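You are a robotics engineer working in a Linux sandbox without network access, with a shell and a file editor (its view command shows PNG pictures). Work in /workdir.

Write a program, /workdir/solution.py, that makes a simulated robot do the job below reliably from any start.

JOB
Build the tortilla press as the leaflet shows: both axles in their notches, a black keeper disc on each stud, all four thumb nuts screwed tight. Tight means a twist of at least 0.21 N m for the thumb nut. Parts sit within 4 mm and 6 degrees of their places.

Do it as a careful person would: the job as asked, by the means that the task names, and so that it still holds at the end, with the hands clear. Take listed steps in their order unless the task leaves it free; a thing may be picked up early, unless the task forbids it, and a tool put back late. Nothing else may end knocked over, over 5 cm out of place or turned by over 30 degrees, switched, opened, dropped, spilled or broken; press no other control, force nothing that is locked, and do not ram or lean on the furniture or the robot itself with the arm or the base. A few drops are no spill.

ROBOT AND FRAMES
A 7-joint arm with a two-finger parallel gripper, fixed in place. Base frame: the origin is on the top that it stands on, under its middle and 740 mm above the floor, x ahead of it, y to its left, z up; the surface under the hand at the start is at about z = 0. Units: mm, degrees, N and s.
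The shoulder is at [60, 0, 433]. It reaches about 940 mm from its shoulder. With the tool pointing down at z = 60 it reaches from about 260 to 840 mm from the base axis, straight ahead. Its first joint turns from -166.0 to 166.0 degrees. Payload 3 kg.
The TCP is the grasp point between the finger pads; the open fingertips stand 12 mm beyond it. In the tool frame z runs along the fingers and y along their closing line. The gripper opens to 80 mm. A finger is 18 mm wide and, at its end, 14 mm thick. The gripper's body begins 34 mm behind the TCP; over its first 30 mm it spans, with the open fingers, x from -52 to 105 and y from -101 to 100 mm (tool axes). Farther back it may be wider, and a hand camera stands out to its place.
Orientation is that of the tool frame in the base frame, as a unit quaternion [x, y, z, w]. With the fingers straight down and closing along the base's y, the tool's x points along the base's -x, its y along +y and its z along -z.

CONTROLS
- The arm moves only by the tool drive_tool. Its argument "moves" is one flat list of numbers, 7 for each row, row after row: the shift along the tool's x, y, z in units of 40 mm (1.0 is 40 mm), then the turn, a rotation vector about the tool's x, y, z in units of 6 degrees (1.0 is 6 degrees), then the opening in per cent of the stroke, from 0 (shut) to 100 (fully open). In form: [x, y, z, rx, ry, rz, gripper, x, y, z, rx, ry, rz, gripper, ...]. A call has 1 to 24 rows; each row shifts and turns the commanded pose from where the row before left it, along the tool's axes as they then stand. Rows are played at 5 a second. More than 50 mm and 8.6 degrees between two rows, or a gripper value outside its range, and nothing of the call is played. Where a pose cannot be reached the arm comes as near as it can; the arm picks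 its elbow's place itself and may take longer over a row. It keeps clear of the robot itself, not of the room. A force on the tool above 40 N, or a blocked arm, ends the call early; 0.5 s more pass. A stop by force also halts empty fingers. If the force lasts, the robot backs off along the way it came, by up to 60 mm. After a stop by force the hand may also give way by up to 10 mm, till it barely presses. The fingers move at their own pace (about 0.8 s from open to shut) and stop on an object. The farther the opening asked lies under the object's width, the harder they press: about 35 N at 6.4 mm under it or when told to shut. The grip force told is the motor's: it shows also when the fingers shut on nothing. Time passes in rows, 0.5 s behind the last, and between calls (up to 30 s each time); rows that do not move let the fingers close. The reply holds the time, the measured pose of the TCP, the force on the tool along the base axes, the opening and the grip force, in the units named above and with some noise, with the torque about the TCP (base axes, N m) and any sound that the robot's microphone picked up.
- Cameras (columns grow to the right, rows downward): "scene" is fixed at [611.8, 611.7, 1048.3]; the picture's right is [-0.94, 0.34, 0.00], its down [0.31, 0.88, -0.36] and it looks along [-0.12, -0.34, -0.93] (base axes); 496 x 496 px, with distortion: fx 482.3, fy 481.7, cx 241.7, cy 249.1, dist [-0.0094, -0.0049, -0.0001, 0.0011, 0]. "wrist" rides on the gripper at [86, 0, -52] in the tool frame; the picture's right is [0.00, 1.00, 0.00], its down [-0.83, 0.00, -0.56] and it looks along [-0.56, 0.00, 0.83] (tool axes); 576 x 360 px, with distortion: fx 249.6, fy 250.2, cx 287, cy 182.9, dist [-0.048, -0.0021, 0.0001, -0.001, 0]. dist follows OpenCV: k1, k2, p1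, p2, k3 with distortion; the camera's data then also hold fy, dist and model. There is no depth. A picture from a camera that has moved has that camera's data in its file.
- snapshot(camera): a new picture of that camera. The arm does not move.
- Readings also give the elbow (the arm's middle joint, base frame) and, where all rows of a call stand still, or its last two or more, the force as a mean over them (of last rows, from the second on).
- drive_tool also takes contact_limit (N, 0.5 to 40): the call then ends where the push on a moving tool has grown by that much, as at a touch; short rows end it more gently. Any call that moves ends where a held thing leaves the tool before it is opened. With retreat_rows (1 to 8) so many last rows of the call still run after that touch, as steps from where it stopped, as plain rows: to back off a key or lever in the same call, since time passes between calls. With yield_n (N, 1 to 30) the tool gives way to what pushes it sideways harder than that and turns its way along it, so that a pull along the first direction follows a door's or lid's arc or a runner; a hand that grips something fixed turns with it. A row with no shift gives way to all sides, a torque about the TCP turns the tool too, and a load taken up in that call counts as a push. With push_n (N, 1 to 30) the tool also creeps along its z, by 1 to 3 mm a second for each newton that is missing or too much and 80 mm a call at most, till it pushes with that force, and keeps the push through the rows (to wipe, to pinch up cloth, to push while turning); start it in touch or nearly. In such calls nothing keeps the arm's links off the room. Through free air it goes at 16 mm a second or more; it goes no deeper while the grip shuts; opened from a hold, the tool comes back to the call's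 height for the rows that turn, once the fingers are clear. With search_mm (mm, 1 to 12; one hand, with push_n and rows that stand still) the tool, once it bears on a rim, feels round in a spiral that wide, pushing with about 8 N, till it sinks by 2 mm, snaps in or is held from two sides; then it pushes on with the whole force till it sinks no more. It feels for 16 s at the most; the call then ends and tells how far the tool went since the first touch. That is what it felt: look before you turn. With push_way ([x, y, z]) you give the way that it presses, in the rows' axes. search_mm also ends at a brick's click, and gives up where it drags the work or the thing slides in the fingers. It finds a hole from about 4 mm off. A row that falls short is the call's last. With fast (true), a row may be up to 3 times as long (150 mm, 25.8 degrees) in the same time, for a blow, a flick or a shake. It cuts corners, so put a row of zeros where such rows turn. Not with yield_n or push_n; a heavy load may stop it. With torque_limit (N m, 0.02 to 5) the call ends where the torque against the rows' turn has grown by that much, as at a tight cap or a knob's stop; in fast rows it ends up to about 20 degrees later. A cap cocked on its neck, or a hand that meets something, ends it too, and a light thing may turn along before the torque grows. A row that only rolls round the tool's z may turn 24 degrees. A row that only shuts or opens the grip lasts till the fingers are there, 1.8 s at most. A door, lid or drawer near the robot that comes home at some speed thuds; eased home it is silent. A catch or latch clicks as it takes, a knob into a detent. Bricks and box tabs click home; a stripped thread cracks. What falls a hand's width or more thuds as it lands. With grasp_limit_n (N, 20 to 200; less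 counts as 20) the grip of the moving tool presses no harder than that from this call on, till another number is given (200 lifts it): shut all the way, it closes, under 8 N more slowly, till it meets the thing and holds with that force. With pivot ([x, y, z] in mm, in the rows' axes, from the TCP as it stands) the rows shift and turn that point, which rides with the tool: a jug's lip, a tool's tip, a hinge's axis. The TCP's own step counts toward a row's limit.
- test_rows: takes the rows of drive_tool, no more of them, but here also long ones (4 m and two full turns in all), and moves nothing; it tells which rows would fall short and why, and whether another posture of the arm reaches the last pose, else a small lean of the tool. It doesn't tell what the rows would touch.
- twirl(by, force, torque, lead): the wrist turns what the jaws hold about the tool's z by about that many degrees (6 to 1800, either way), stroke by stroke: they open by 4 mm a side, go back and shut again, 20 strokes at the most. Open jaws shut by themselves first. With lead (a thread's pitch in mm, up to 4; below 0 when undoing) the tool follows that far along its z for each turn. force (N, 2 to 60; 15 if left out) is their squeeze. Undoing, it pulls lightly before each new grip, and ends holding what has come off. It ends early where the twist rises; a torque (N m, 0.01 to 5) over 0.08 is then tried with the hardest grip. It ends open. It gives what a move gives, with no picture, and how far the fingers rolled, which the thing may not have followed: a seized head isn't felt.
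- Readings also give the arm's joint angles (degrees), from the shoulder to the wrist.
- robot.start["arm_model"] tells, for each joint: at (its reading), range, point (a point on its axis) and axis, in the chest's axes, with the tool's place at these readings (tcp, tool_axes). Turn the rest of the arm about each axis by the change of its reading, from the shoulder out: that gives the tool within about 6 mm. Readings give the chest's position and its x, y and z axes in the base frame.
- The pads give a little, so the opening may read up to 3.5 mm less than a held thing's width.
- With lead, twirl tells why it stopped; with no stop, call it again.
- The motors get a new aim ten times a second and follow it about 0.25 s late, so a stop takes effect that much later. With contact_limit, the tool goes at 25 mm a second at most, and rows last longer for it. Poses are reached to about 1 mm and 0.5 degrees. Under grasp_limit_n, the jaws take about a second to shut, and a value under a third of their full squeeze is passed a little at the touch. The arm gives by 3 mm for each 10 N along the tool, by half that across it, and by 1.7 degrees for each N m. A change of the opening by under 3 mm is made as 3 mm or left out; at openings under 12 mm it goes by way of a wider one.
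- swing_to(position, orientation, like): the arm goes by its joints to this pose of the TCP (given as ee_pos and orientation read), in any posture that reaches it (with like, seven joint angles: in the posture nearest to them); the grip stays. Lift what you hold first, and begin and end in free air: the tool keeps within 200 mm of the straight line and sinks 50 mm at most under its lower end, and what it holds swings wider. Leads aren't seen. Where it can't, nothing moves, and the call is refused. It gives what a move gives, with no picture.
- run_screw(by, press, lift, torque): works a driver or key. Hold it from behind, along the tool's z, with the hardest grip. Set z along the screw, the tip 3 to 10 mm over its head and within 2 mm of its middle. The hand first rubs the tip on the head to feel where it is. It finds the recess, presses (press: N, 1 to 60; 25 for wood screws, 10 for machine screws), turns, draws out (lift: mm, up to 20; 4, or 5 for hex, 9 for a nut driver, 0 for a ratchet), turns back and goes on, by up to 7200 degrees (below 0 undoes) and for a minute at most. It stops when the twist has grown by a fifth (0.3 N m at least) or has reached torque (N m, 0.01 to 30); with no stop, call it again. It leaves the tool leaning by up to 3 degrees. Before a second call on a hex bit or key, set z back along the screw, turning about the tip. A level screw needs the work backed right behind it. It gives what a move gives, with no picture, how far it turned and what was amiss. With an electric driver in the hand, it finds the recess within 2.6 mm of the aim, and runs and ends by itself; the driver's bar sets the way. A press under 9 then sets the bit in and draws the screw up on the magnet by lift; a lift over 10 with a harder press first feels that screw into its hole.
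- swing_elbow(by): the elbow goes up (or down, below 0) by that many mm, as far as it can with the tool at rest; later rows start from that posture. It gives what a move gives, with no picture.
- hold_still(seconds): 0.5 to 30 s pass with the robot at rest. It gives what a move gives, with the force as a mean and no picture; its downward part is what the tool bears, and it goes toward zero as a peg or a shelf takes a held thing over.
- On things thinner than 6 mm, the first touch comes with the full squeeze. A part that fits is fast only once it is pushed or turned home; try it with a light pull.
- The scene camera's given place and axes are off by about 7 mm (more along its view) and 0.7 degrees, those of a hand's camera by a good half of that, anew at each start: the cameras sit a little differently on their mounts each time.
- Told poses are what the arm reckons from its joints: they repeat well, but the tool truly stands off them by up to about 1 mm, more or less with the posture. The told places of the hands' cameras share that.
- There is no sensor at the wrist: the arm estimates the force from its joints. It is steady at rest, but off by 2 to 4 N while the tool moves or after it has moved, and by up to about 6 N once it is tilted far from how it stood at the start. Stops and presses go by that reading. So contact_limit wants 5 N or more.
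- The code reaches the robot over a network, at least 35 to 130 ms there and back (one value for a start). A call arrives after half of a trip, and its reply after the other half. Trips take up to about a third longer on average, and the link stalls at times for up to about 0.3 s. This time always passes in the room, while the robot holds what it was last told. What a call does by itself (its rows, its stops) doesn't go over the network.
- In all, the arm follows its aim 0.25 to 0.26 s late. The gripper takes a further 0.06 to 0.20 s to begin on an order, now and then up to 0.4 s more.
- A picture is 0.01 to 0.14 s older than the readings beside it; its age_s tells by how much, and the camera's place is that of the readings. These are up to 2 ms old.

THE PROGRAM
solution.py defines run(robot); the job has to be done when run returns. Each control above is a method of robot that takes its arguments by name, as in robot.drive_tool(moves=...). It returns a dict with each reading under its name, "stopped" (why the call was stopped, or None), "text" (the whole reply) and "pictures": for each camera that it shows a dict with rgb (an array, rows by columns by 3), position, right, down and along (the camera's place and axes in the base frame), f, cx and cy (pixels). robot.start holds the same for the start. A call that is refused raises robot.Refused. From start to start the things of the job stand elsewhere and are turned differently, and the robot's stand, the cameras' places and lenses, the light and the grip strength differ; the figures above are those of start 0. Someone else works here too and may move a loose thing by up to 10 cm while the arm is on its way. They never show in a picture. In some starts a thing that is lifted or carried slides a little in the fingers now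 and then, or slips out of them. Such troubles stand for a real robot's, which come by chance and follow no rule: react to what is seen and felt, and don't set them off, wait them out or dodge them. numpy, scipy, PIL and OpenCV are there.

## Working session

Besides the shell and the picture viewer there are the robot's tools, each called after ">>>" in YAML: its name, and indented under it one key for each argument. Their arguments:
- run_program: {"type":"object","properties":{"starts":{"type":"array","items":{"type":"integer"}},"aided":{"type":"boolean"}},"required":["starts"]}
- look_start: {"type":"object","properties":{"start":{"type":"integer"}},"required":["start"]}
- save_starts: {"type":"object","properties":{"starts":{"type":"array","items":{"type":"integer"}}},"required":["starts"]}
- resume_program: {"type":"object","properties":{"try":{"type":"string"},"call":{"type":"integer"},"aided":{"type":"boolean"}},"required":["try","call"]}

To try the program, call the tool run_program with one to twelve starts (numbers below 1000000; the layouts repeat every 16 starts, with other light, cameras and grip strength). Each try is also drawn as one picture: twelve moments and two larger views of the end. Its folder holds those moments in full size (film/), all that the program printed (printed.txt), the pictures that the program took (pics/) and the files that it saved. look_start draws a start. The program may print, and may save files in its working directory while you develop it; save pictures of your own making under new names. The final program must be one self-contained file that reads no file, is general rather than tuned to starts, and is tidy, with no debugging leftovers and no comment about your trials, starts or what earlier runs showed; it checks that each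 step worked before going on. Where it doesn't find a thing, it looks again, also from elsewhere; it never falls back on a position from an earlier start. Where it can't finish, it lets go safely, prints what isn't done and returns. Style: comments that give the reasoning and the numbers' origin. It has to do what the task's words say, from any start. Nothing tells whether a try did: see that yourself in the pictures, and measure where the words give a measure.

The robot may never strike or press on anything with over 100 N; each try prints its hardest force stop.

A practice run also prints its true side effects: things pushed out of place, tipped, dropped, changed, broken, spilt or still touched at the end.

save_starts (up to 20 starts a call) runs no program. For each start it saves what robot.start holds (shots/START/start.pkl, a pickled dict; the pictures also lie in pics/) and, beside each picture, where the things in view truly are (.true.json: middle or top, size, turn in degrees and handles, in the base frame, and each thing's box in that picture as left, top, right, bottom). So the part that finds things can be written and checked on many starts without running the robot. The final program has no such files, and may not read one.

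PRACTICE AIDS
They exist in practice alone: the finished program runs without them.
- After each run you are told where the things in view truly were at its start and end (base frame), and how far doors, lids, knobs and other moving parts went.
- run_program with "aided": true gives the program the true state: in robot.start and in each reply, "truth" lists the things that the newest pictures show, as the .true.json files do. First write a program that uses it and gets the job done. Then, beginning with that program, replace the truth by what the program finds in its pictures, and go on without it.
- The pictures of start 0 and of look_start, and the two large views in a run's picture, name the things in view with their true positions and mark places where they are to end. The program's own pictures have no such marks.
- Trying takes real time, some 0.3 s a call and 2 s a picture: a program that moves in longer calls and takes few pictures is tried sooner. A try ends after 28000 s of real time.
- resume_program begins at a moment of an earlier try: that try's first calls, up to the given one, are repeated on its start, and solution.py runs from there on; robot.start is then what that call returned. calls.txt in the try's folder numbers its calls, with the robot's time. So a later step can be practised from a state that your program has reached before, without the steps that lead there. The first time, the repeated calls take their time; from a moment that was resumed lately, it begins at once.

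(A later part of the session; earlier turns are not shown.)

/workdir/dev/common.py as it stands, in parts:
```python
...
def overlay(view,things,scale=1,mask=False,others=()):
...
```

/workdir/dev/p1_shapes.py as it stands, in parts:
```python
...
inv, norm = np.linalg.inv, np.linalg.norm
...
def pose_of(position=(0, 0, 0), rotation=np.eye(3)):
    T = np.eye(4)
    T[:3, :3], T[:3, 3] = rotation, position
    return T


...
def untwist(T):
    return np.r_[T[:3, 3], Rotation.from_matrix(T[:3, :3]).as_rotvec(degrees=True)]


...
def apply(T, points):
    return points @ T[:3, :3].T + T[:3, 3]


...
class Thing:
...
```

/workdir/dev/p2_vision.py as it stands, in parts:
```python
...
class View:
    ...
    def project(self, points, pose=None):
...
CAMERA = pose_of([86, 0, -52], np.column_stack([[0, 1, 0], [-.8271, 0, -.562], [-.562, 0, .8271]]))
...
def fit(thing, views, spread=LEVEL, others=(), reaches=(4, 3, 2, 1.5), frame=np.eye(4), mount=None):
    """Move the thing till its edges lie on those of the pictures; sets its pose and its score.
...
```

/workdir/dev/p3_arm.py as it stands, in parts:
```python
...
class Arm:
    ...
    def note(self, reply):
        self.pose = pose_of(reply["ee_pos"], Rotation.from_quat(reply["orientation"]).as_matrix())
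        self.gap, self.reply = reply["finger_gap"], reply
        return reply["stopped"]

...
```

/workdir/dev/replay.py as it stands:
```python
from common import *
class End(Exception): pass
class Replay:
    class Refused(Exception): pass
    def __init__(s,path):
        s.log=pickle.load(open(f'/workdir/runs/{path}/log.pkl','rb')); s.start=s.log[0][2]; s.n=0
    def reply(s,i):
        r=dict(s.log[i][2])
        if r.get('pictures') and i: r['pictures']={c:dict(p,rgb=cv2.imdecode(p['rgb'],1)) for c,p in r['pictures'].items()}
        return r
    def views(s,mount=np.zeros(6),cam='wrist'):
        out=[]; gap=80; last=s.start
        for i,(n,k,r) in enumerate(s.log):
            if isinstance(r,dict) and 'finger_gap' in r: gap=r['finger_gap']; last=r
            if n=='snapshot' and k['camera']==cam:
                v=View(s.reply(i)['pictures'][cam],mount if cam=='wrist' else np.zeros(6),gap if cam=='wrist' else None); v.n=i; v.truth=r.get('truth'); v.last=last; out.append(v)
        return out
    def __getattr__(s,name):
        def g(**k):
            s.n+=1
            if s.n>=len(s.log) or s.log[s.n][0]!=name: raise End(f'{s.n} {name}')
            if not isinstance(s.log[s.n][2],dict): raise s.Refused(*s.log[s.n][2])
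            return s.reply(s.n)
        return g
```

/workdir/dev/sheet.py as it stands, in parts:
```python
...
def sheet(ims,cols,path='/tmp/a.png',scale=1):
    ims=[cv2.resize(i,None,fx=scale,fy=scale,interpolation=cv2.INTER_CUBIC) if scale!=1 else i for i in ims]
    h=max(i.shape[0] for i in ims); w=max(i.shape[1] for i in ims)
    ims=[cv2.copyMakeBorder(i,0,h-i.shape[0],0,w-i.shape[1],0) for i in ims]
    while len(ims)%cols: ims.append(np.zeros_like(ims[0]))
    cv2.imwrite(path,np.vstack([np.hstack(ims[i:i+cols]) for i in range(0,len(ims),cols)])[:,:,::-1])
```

>>> run_program:
  starts: [0]
  aided: true

```text
start 0: the program crashed; ended at 240 s after 142 calls; force stops 0; side effects: tp lever is still touched; picture: runs/007_start0/film.png
truly, at the start (base frame, mm): press base middle [525.0, 264.0, 59.0], turned -178.0 degrees; hinge yoke middle [825.0, 145.0, 17.0], turned -89.0 degrees; top plate middle [822.0, 305.0, 26.0], turned -179.0 degrees; lever post middle [314.0, 144.0, 36.0], turned -180.0 degrees; lever post middle [312.0, 275.0, 36.0], turned -66.0 degrees; press lever middle [120.0, 278.0, 15.0], turned -90.0 degrees; keeper disc middle [589.0, 125.0, 5.0], turned -22.0 degrees; keeper disc middle [236.0, 254.0, 9.0], turned 7.0 degrees; keeper disc middle [539.0, 431.0, 5.0], turned -152.0 degrees; keeper disc middle [250.0, 318.0, 9.0], turned 180.0 degrees; thumb nut middle [277.0, 397.0, 12.0], turned 47.0 degrees; thumb nut middle [195.0, 344.0, 12.0], turned 160.0 degrees; thumb nut middle [182.0, 462.0, 8.0], turned -38.0 degrees; thumb nut middle [180.0, 281.0, 12.0], turned 180.0 degrees; small parts tray middle [220.0, 276.0, 5.0], turned -180.0 degrees
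truly, at the end (base frame, mm): press base middle [525.0, 264.0, 59.0], turned -178.0 degrees; hinge yoke middle [628.0, 267.0, 49.0], turned -178.0 degrees; top plate middle [542.0, 264.0, 58.0], turned -178.0 degrees; lever post middle [422.0, 224.0, 67.0], turned -178.0 degrees; lever post middle [420.0, 298.0, 68.0], turned 1.0 degrees; press lever middle [120.0, 278.0, 40.0], turned -90.0 degrees; keeper disc middle [589.0, 125.0, 5.0], turned -22.0 degrees; keeper disc middle [236.0, 254.0, 9.0], turned 7.0 degrees; keeper disc middle [539.0, 431.0, 5.0], turned -152.0 degrees; keeper disc middle [250.0, 318.0, 9.0], turned 180.0 degrees; thumb nut middle [277.0, 397.0, 12.0], turned 47.0 degrees; thumb nut middle [195.0, 344.0, 12.0], turned 160.0 degrees; thumb nut middle [182.0, 462.0, 8.0], turned -38.0 degrees; thumb nut middle [180.0, 281.0, 12.0], turned 180.0 degrees; small parts tray middle [220.0, 276.0, 5.0], turned 180.0 degrees
28, -1.34, -0.73] 0.67
[107] lever post 2
  plan cost 7.5 slant 0 [  0.    2.   57.   15.7  15.7 -89. ]
  take post [313.8 144.4   3.7] 179.9 score 0.82 tilt 0.0
  at [-0.4  0.3 -0.  -0.1 -0.   0.3] [-1.1, 0.4, -1.4]
  gap 31.9 34.3 [-0.9, 0.6, -1.0] [-0.4  0.3 -0.   0.1  0.1  0.2]
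  lifted 31.9 [0.1, -0.1, -2.0] [-0.09, 0.07, -0.16]
  grip [0.22, 0.57, 0.37, -0.18, 0.11, 0.21] 0.75 0.75
  grip [-0.27, -0.25, -0.43, -0.04, -0.4, -0.23] 0.73 0.73
  base [0.0, -0.3, -0.01, -0.01, 0.0, 0.01] 0.62
  over [-0.34, 0.22, 0.15, 0.28, -0.06, -0.1]
  grip [0.1, 0.16, 0.01, -0.0, 0.02, 0.02] 0.73 0.73
   [122] drive_tool stopped: stopped in row 17: the force on the tool changed by as much as was asked; the commanded pose now lies on the row's line, as far along as the tool got
  lowered to 3.6 [1.75, -0.22, -3.15, 0.03, 0.2, -0.12] [0.4, 0.6, -0.7] stopped in row 17: the force on the tool changed by as much as was asked; the commanded pose now lies on the row's line, as far along as the tool got
  placed [-0.23, 0.05, 0.85, 1.21, 0.43, 0.43] 0.78
[126] press lever
  plan cost 6.5 slant 0 [-50.   0.  14.   0.   0.   0.]
the lever is not where it was
  plan cost 0.8 slant 0 [ 30.   0.  14.   0.   0. 180.]
the lever is not where it was
  plan cost 6.2 slant 0 [-50.   0.  14.   0.   0.   0.]
  take lever [119.6 238.6   7.4] -90.1 score 0.62 tilt 0.0
  at [ 0.8  0.4  0.5 -0.1 -0.3  0. ] [1.1, 0.9, -0.7]
  gap 24.7 34.8 [2.3, 0.4, 2.1] [ 0.7  0.4  0.5 -0.1 -0.3  0. ]
  lifted 24.7 [0.4, -0.3, -1.8] [0.0, -0.03, -0.08]
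  grip [0.36, -0.77, 3.64, -0.27, 0.88, 0.21] 0.28 0.51
Traceback (most recent call last):
  File "solution.py", line 1211, in run
    _mark(job); job.step(place)
                ~~~~~~~~^^^^^^^
  File "solution.py", line 1164, in step
    pose = self.bring(place)
  File "solution.py", line 1117, in bring
    arm.travel(raised(self.aim(place, pose), place.entry + 20), self.things())
    ~~~~~~~~~~^^^^^^^^^^^^^^^^^^^^^^^^^^^^^^^^^^^^^^^^^^^^^^^^^^^^^^^^^^^^^^^^
  File "solution.py", line 806, in travel
    stopped = self.play(self.route(goal, things))
                        ~~~~~~~~~~^^^^^^^^^^^^^^
  File "solution.py", line 802, in route
    raise Trouble("there is no clear way for the arm")
<run_path>.Trouble: there is no clear way for the arm
```

```bash
cd /workdir; cat runs/007_start0/printed.txt | cut -c1-170 | head -70
```

```text
[33] hinge yoke
  plan cost 19.0 slant 0 [ 0. 44. 18.  0.  0. 90.]
  take yoke [824.1 144.8   4. ] 90.9 score 0.71 tilt 0.0
  at [-0.4  0.6 -0.5  0.2 -0.2  0.2] [0.1, -1.0, -2.0]
  gap 35.8 35.0 [0.3, -0.7, -1.7] [-0.3  0.6 -0.6  0.2 -0.1  0.2]
  lifted 35.8 [0.7, -0.7, -2.9] [-0.11, 0.02, -0.05]
  grip [0.38, -0.21, 0.46, -0.86, -0.4, -0.35] 0.57 0.67
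  grip [0.33, 0.38, -0.18, 0.04, -0.29, 0.25] 0.70 0.78
  base [-0.19, 0.46, 0.57, -0.01, -0.03, 0.05] 0.92
  over [0.12, -0.22, -0.26, 0.27, -0.28, 0.09]
  grip [0.16, 0.08, -0.01, 0.13, 0.1, -0.04] 0.77 0.77
  lowered to -0.5 [-0.02, -0.34, 0.53, 0.32, -0.43, -0.11] [-2.4, -1.5, 2.9] None
  placed [0.22, 0.07, -0.98, 0.28, 0.03, 0.15] 0.80
[55] top plate
  plan cost 7.7 slant 10 [  8.    0.   39.4  -7.9  -7.9 -89.8]
  take plate [822.8 305.2   3.2] -179.1 score 0.53 tilt 0.1
the plate is not where it was
  plan cost 7.7 slant 10 [  8.    0.   39.4  -7.9  -7.9 -89.8]
  take plate [822.7 305.1   3.4] -179.2 score 0.49 tilt 0.0
the plate is not where it was
  plan cost 7.7 slant 10 [  8.    0.   39.4  -7.9  -7.9 -89.8]
  take plate [822.7 305.1   3.4] -179.2 score 0.51 tilt 0.0
the plate is not where it was
  plan cost 7.7 slant 10 [  8.    0.   39.4  -7.9  -7.9 -89.8]
  take plate [822.8 305.3   3.1] -179.2 score 0.57 tilt 0.0
  at [ 0.  -1.1 -0.7 -0.   0.1 -0. ] [-1.8, 2.0, -1.7]
  gap 28.4 35.3 [0.7, 0.9, -1.1] [ 0.5 -0.6 -0.9 -0.6  0.1 -0.1]
  lifted 25.9 [-2.1, 0.4, -6.7] [-0.04, -0.32, -0.05]
  grip [1.3, 0.73, 1.64, -0.82, -0.05, -0.09] 0.31 0.52
  grip [-0.81, -0.49, -0.42, 0.07, 0.19, -0.09] 0.54 0.55
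  base [0.3, 0.08, 0.2, -0.0, -0.0, 0.09] 0.55
  over [0.38, 0.2, 0.29, 0.01, -0.01, -0.21]
  grip [0.33, 0.14, 0.45, -0.06, -0.2, 0.2] 0.55 0.55
  lowered to -1.4 [1.21, -0.44, 1.17, -0.44, -0.31, 0.1] [0.2, 1.3, -2.2] None
  placed [0.67, -0.05, -1.86, 0.04, 0.22, -0.17] 0.78
[87] lever post 1
  plan cost 3.3 slant 0 [ 0.  2. 57.  0.  0. 90.]
  take post [312.1 275.1   3.2] -66.1 score 0.83 tilt 0.0
  at [-0.3 -0.5  0.  -0.1 -0.4 -0.3] [-0.9, 0.0, -1.7]
  gap 31.9 35.1 [-0.9, 0.2, -1.5] [-0.3 -0.5 -0.1 -0.1 -0.4 -0.3]
  lifted 31.9 [-1.2, -0.8, -2.9] [-0.09, -0.29, -0.18]
  grip [-0.19, -0.06, 0.0, -0.43, 0.07, -0.48] 0.74 0.76
  grip [-0.78, 0.41, -0.35, -0.06, 0.07, 0.31] 0.74 0.73
  base [-0.29, -0.08, -0.51, -0.01, -0.0, -0.11] 0.81
  over [0.21, -0.03, 0.09, -0.04, 0.18, 0.01]
  grip [-0.12, 0.06, -0.27, 0.08, 0.1, 0.01] 0.73 0.72
   [103] drive_tool stopped: stopped in row 16: the force on the tool changed by as much as was asked; the commanded pose now lies on the row's line, as far along as the 
  lowered to 3.7 [-0.55, -0.31, -3.67, 0.04, 0.28, 0.02] [-0.2, -0.3, -0.2] stopped in row 16: the force on the tool changed by as much as was asked; the commanded pose n
  placed [0.46, -0.5, 3.5, -0.28, -1.34, -0.73] 0.67
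[107] lever post 2
  plan cost 7.5 slant 0 [  0.    2.   57.   15.7  15.7 -89. ]
  take post [313.8 144.4   3.7] 179.9 score 0.82 tilt 0.0
  at [-0.4  0.3 -0.  -0.1 -0.   0.3] [-1.1, 0.4, -1.4]
  gap 31.9 34.3 [-0.9, 0.6, -1.0] [-0.4  0.3 -0.   0.1  0.1  0.2]
  lifted 31.9 [0.1, -0.1, -2.0] [-0.09, 0.07, -0.16]
  grip [0.22, 0.57, 0.37, -0.18, 0.11, 0.21] 0.75 0.75
  grip [-0.27, -0.25, -0.43, -0.04, -0.4, -0.23] 0.73 0.73
  base [0.0, -0.3, -0.01, -0.01, 0.0, 0.01] 0.62
  over [-0.34, 0.22, 0.15, 0.28, -0.06, -0.1]
  grip [0.1, 0.16, 0.01, -0.0, 0.02, 0.02] 0.73 0.73
   [122] drive_tool stopped: stopped in row 17: the force on the tool changed by as much as was asked; the commanded pose now lies on the row's line, as far along as the 
  lowered to 3.6 [1.75, -0.22, -3.15, 0.03, 0.2, -0.12] [0.4, 0.6, -0.7] stopped in row 17: the force on the tool changed by as much as was asked; the commanded pose now 
  placed [-0.23, 0.05, 0.85, 1.21, 0.43, 0.43] 0.78
[126] press lever
  plan cost 6.5 slant 0 [-50.   0.  14.   0.   0.   0.]
the lever is not where it was
  plan cost 0.8 slant 0 [ 30.   0.  14.   0.   0. 180.]
the lever is not where it was
  plan cost 6.2 slant 0 [-50.   0.  14.   0.   0.   0.]
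  take lever [119.6 238.6   7.4] -90.1 score 0.62 tilt 0.0
```

View /workdir/runs/007_start0/film.png

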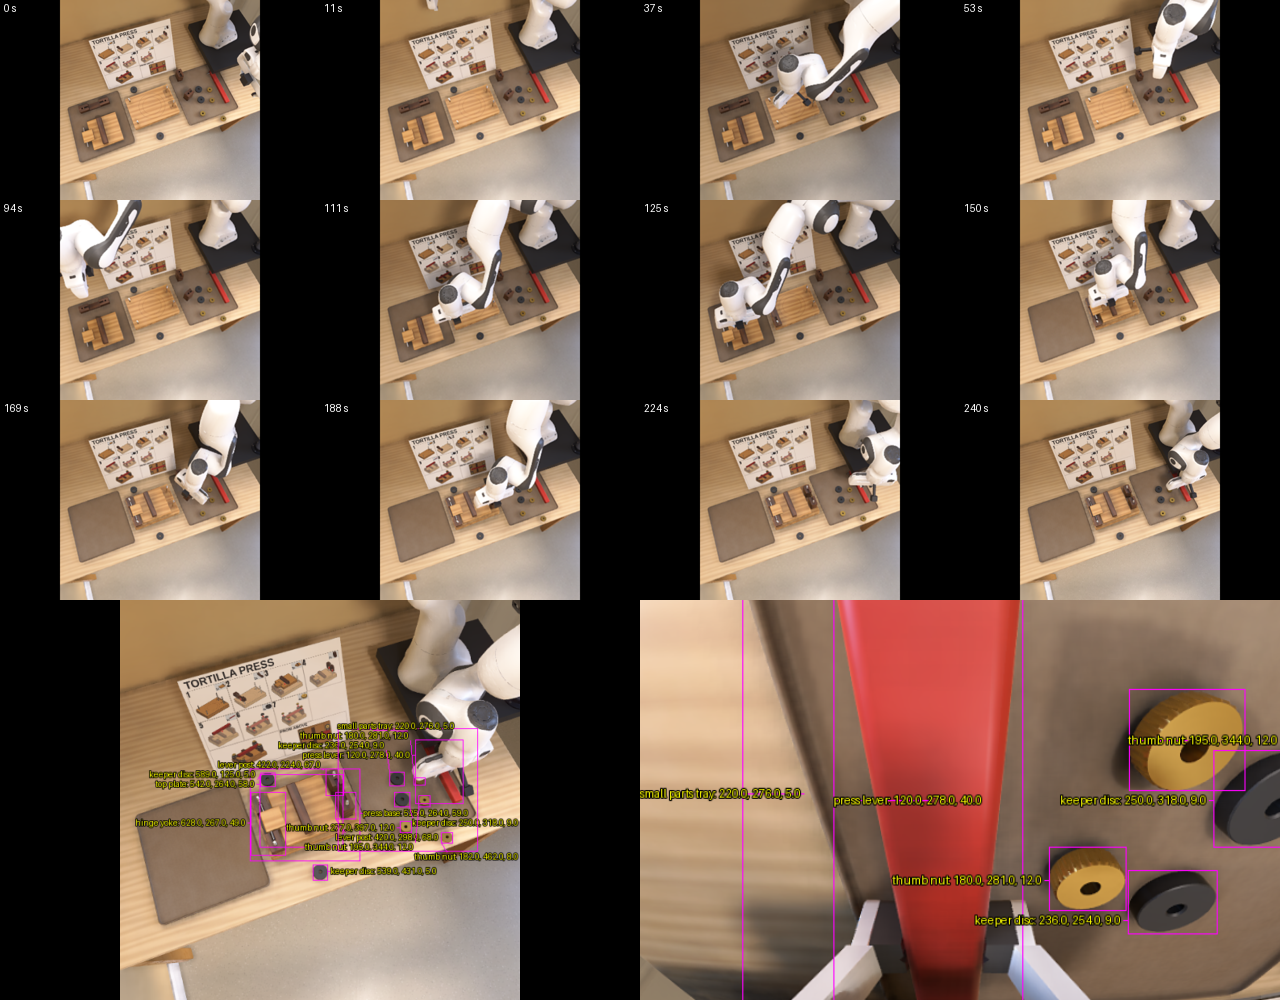

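```bash
cd /workdir/dev; cat > s1.py <<'E'
from replay import *
r=Replay('007_start0'); vs=r.views()
print([v.n for v in vs])
sel=[v for v in vs if v.n in range(84,127)]
sheet([v.rgb for v in sel],3)
print([v.n for v in sel])
E
python s1.py
```

```text
[5, 7, 9, 11, 13, 16, 18, 20, 22, 24, 26, 28, 31, 33, 36, 38, 44, 47, 49, 55, 57, 59, 61, 63, 65, 67, 69, 71, 75, 78, 82, 87, 89, 91, 95, 98, 101, 107, 109, 111, 115, 118, 120, 126, 129, 131, 133, 135, 142]
[87, 89, 91, 95, 98, 101, 107, 109, 111, 115, 118, 120, 126]
```

View /tmp/a.png

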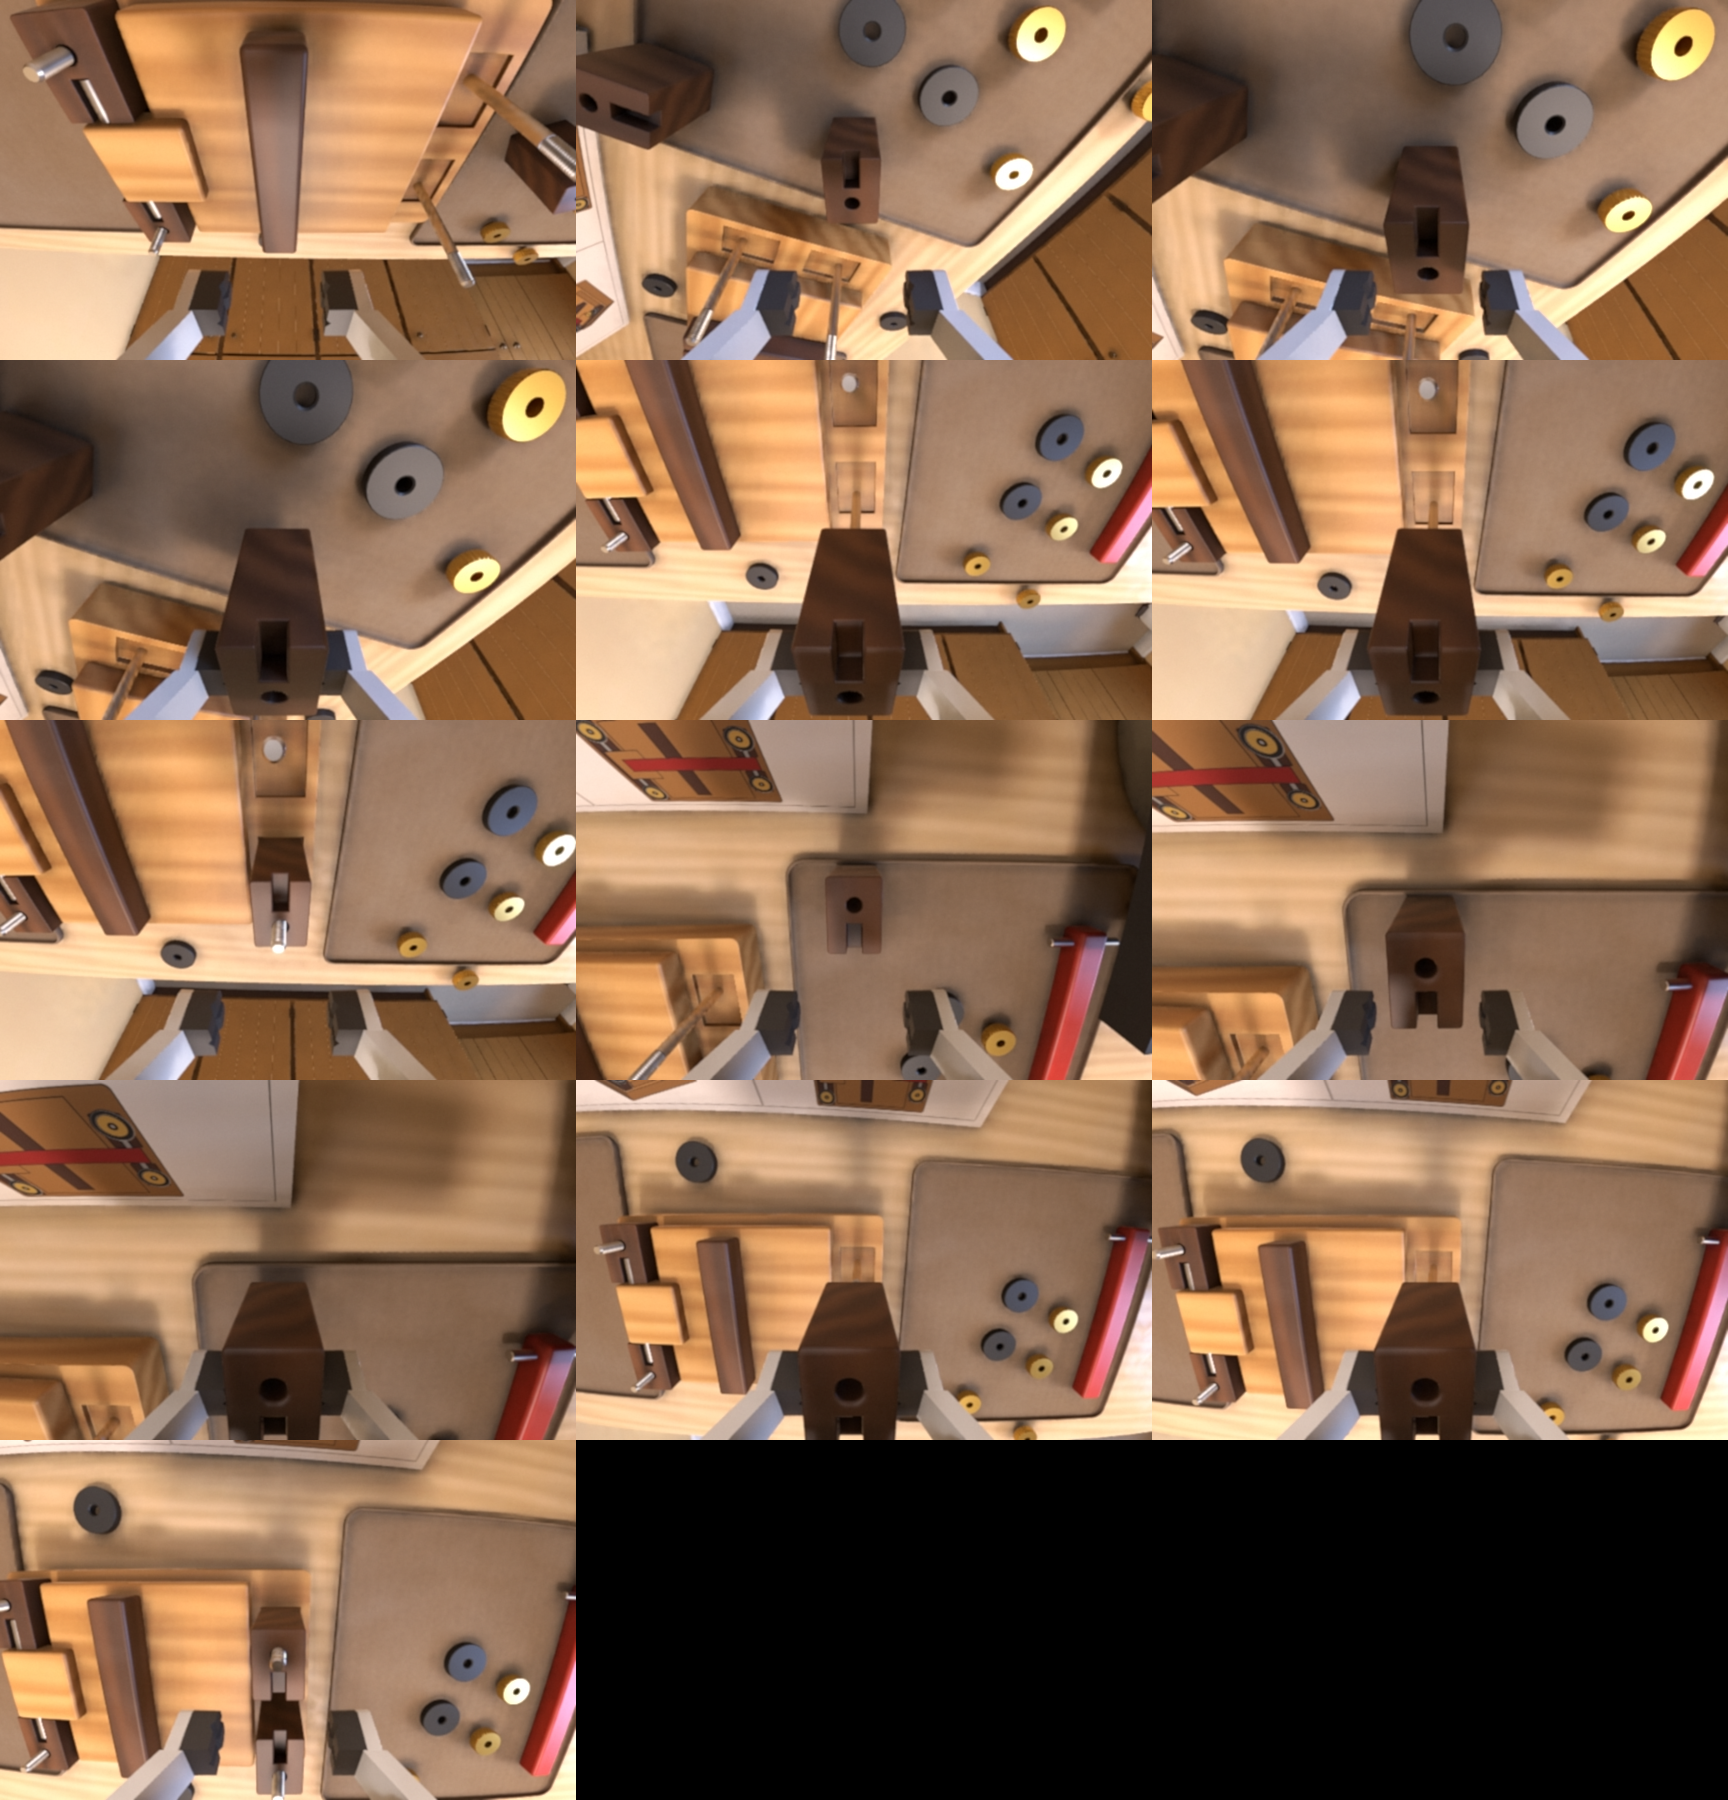

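```bash
cd /workdir/dev; cat > s1.py <<'E'
from replay import *
r=Replay('007_start0'); S=pickle.load(open('/workdir/runs/007_start0/states.pkl','rb'))[0]
st=S[87]; B=np.array(st['base'][1]); vs={v.n:v for v in r.views(np.array(st['mount']))}
ims=[]
for n,y in ((87,-37),(87,37),(89,37),(107,37),(109,37),(20,37)):
    v=vs[n]; b=Thing('base',B.copy()); fit(b,[v],np.array([2,2,.7,.05,.05,1]))
    c=v.project(apply(b.pose,np.array([[104,y,36.]])))[0]; k=6; h=48
    M=np.array([[k,0,-k*c[0]+k*h],[0,k,-k*c[1]+k*h]]); im=cv2.warpAffine(v.rgb,M,(2*k*h,2*k*h),flags=cv2.INTER_CUBIC)
    for z,col in ((36,(0,255,255)),(34,(0,255,0)),(32,(255,0,0))):
        for x in (87,121):
            for yy in (y-24,y+24):
                p=v.project(apply(b.pose,np.array([[x,yy,z*1.]])))[0]; cv2.circle(im,tuple((M@np.r_[p,1]).round().astype(int)),2,col,-1)
    ims.append(im)
sheet(ims,3)
E
python s1.py
```

```text
(no output)
```

View /tmp/a.png

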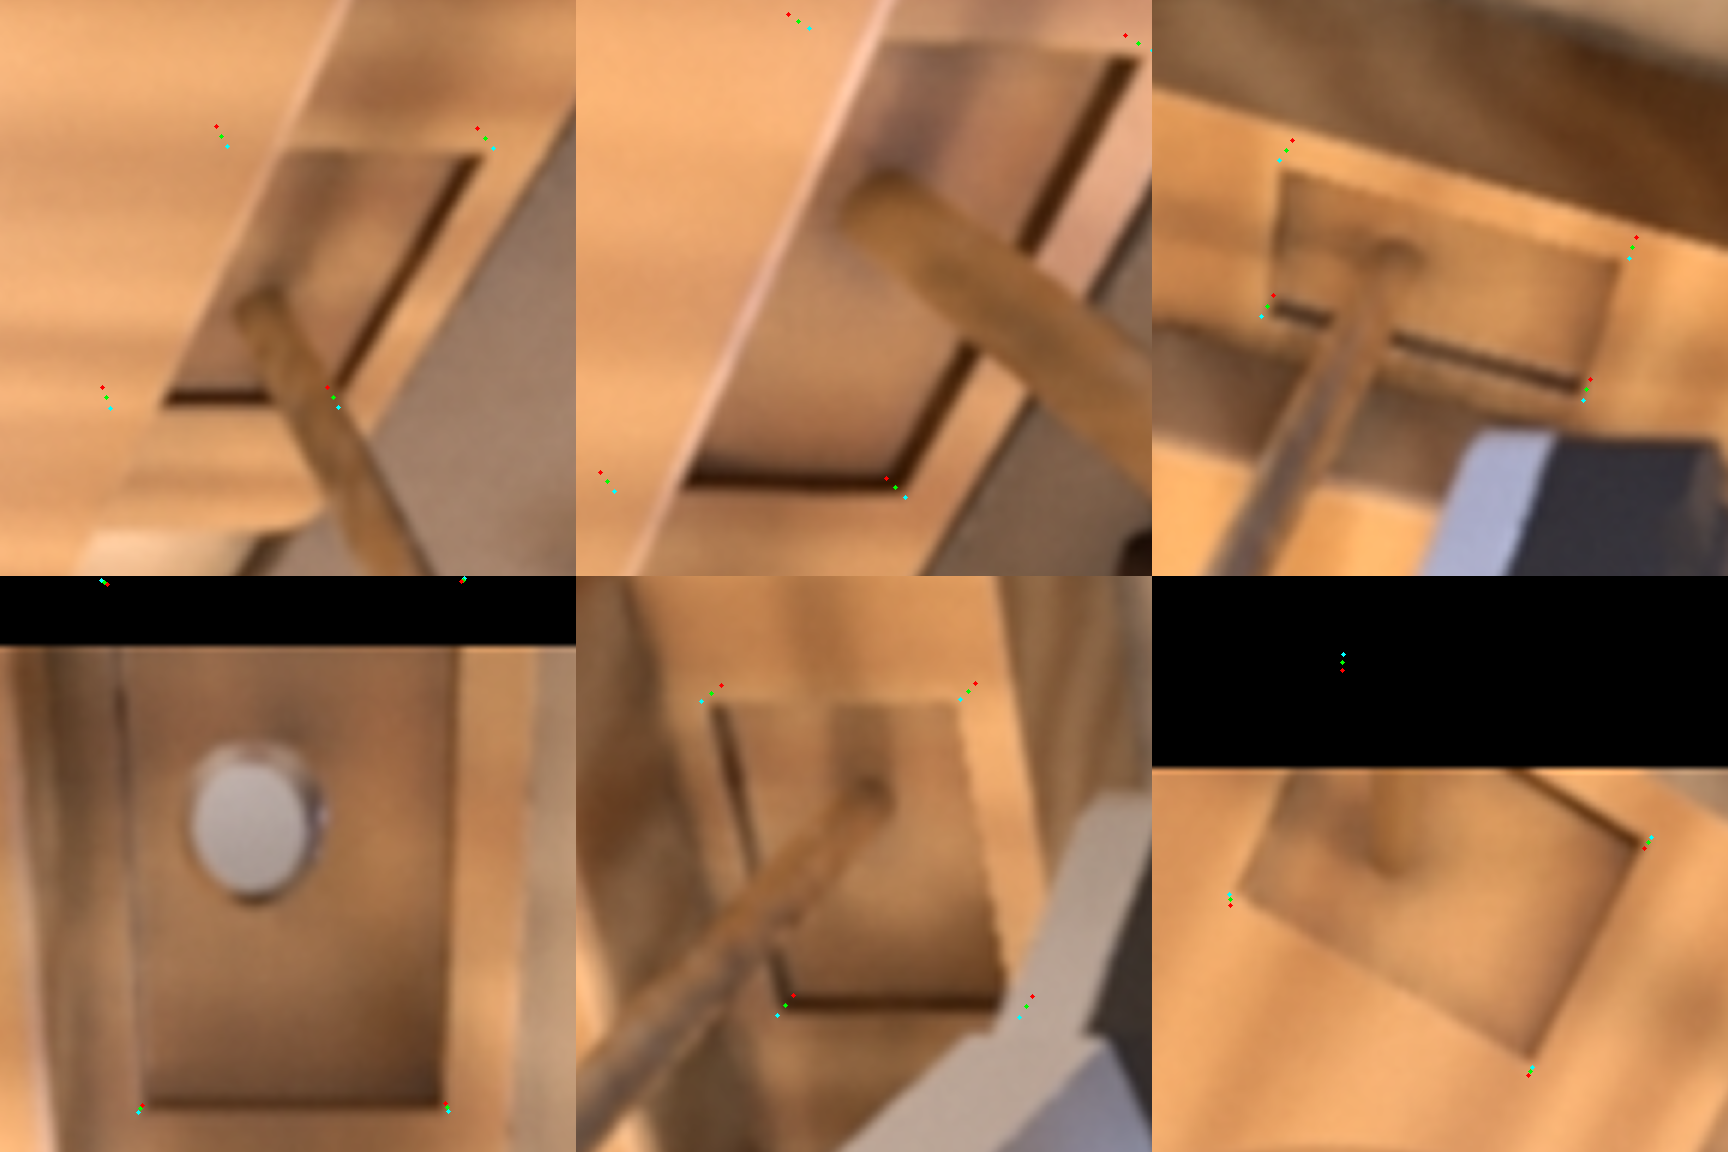

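```bash
cd /workdir/dev; cat > s1.py <<'E'
from replay import *
r=Replay('007_start0'); S=pickle.load(open('/workdir/runs/007_start0/states.pkl','rb'))[0]
st=S[126]; vs={v.n:v for v in r.views(np.array(st['mount']))}
np.set_printoptions(precision=2)
for n,v in list(vs.items())[::3]:
    T=pose_of(v.last['ee_pos'],Rotation.from_quat(v.last['orientation']).as_matrix())
    print(n,untwist(inv(T)@v.told@inv(CAMERA)))
print({k:x for k,x in r.reply(129)['pictures']['wrist'].items() if k!='rgb'})
L=[Thing(t[0],np.array(t[1])) for t in st['loose'] if t[0]=='lever'][0]; print(L.position)
ims=[overlay(vs[n],[L],1.5,True) for n in (129,131,133,135)]
P=[Thing(t[0],np.array(t[1])) for t in S[55]['loose'] if t[0]=='plate'][0]
fit(P,[vs[57],vs[59]]); print(P.score)
ims+=[overlay(vs[n],[P],1.5,True) for n in (57,59)]
sheet(ims,2)
E
python s1.py
```

```text
5 [ 1.04  0.48  0.19 -0.11 -0.04  0.14]
11 [ 0.11  0.36 -0.32 -0.03 -0.13  0.18]
18 [ 0.71 -1.12  0.57  0.03  0.12  0.03]
24 [-0.17 -0.54 -0.21  0.12 -0.1   0.08]
31 [ 0.2   0.55 -0.07 -0.08 -0.22  0.13]
38 [-0.42  0.16 -0.3   0.17 -0.14  0.  ]
49 [ 0.52  0.47 -0.09  0.02 -0.11  0.04]
59 [ 0.77  0.75 -0.21 -0.04 -0.11  0.14]
65 [ 0.48  0.54 -0.41 -0.04 -0.08  0.11]
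71 [ 0.52  0.36 -0.23 -0.02 -0.13  0.11]
82 [ 0.45  0.97  0.18 -0.09 -0.12  0.11]
91 [ 1.05  0.14 -0.03 -0.06 -0.06  0.06]
101 [ 0.22  0.57 -0.4   0.02 -0.13  0.16]
111 [ 0.31  0.71 -0.46 -0.01 -0.07  0.04]
120 [ 0.3   0.53 -0.41 -0.07 -0.16  0.03]
131 [ 0.53 -0.97  0.12  0.05  0.15  0.05]
142 [ 0.41 -0.7   0.08  0.    0.12  0.07]
{'position': array([117.8, 418.5, 144.4]), 'right': array([ 1., -0., -0.]), 'down': array([-0.  , -0.83,  0.56]), 'along': array([-0.  , -0.56, -0.83]), 'f': 249.6, 'cx': 287.0, 'cy': 182.9, 'fy': 250.2, 'dist': array([-0.05, -0.  ,  0.  , -0.  ,  0.  ]), 'model': 'radial', 'age_s': 0.024}
[118.06 281.63   2.69]
0.5772040784334372
```

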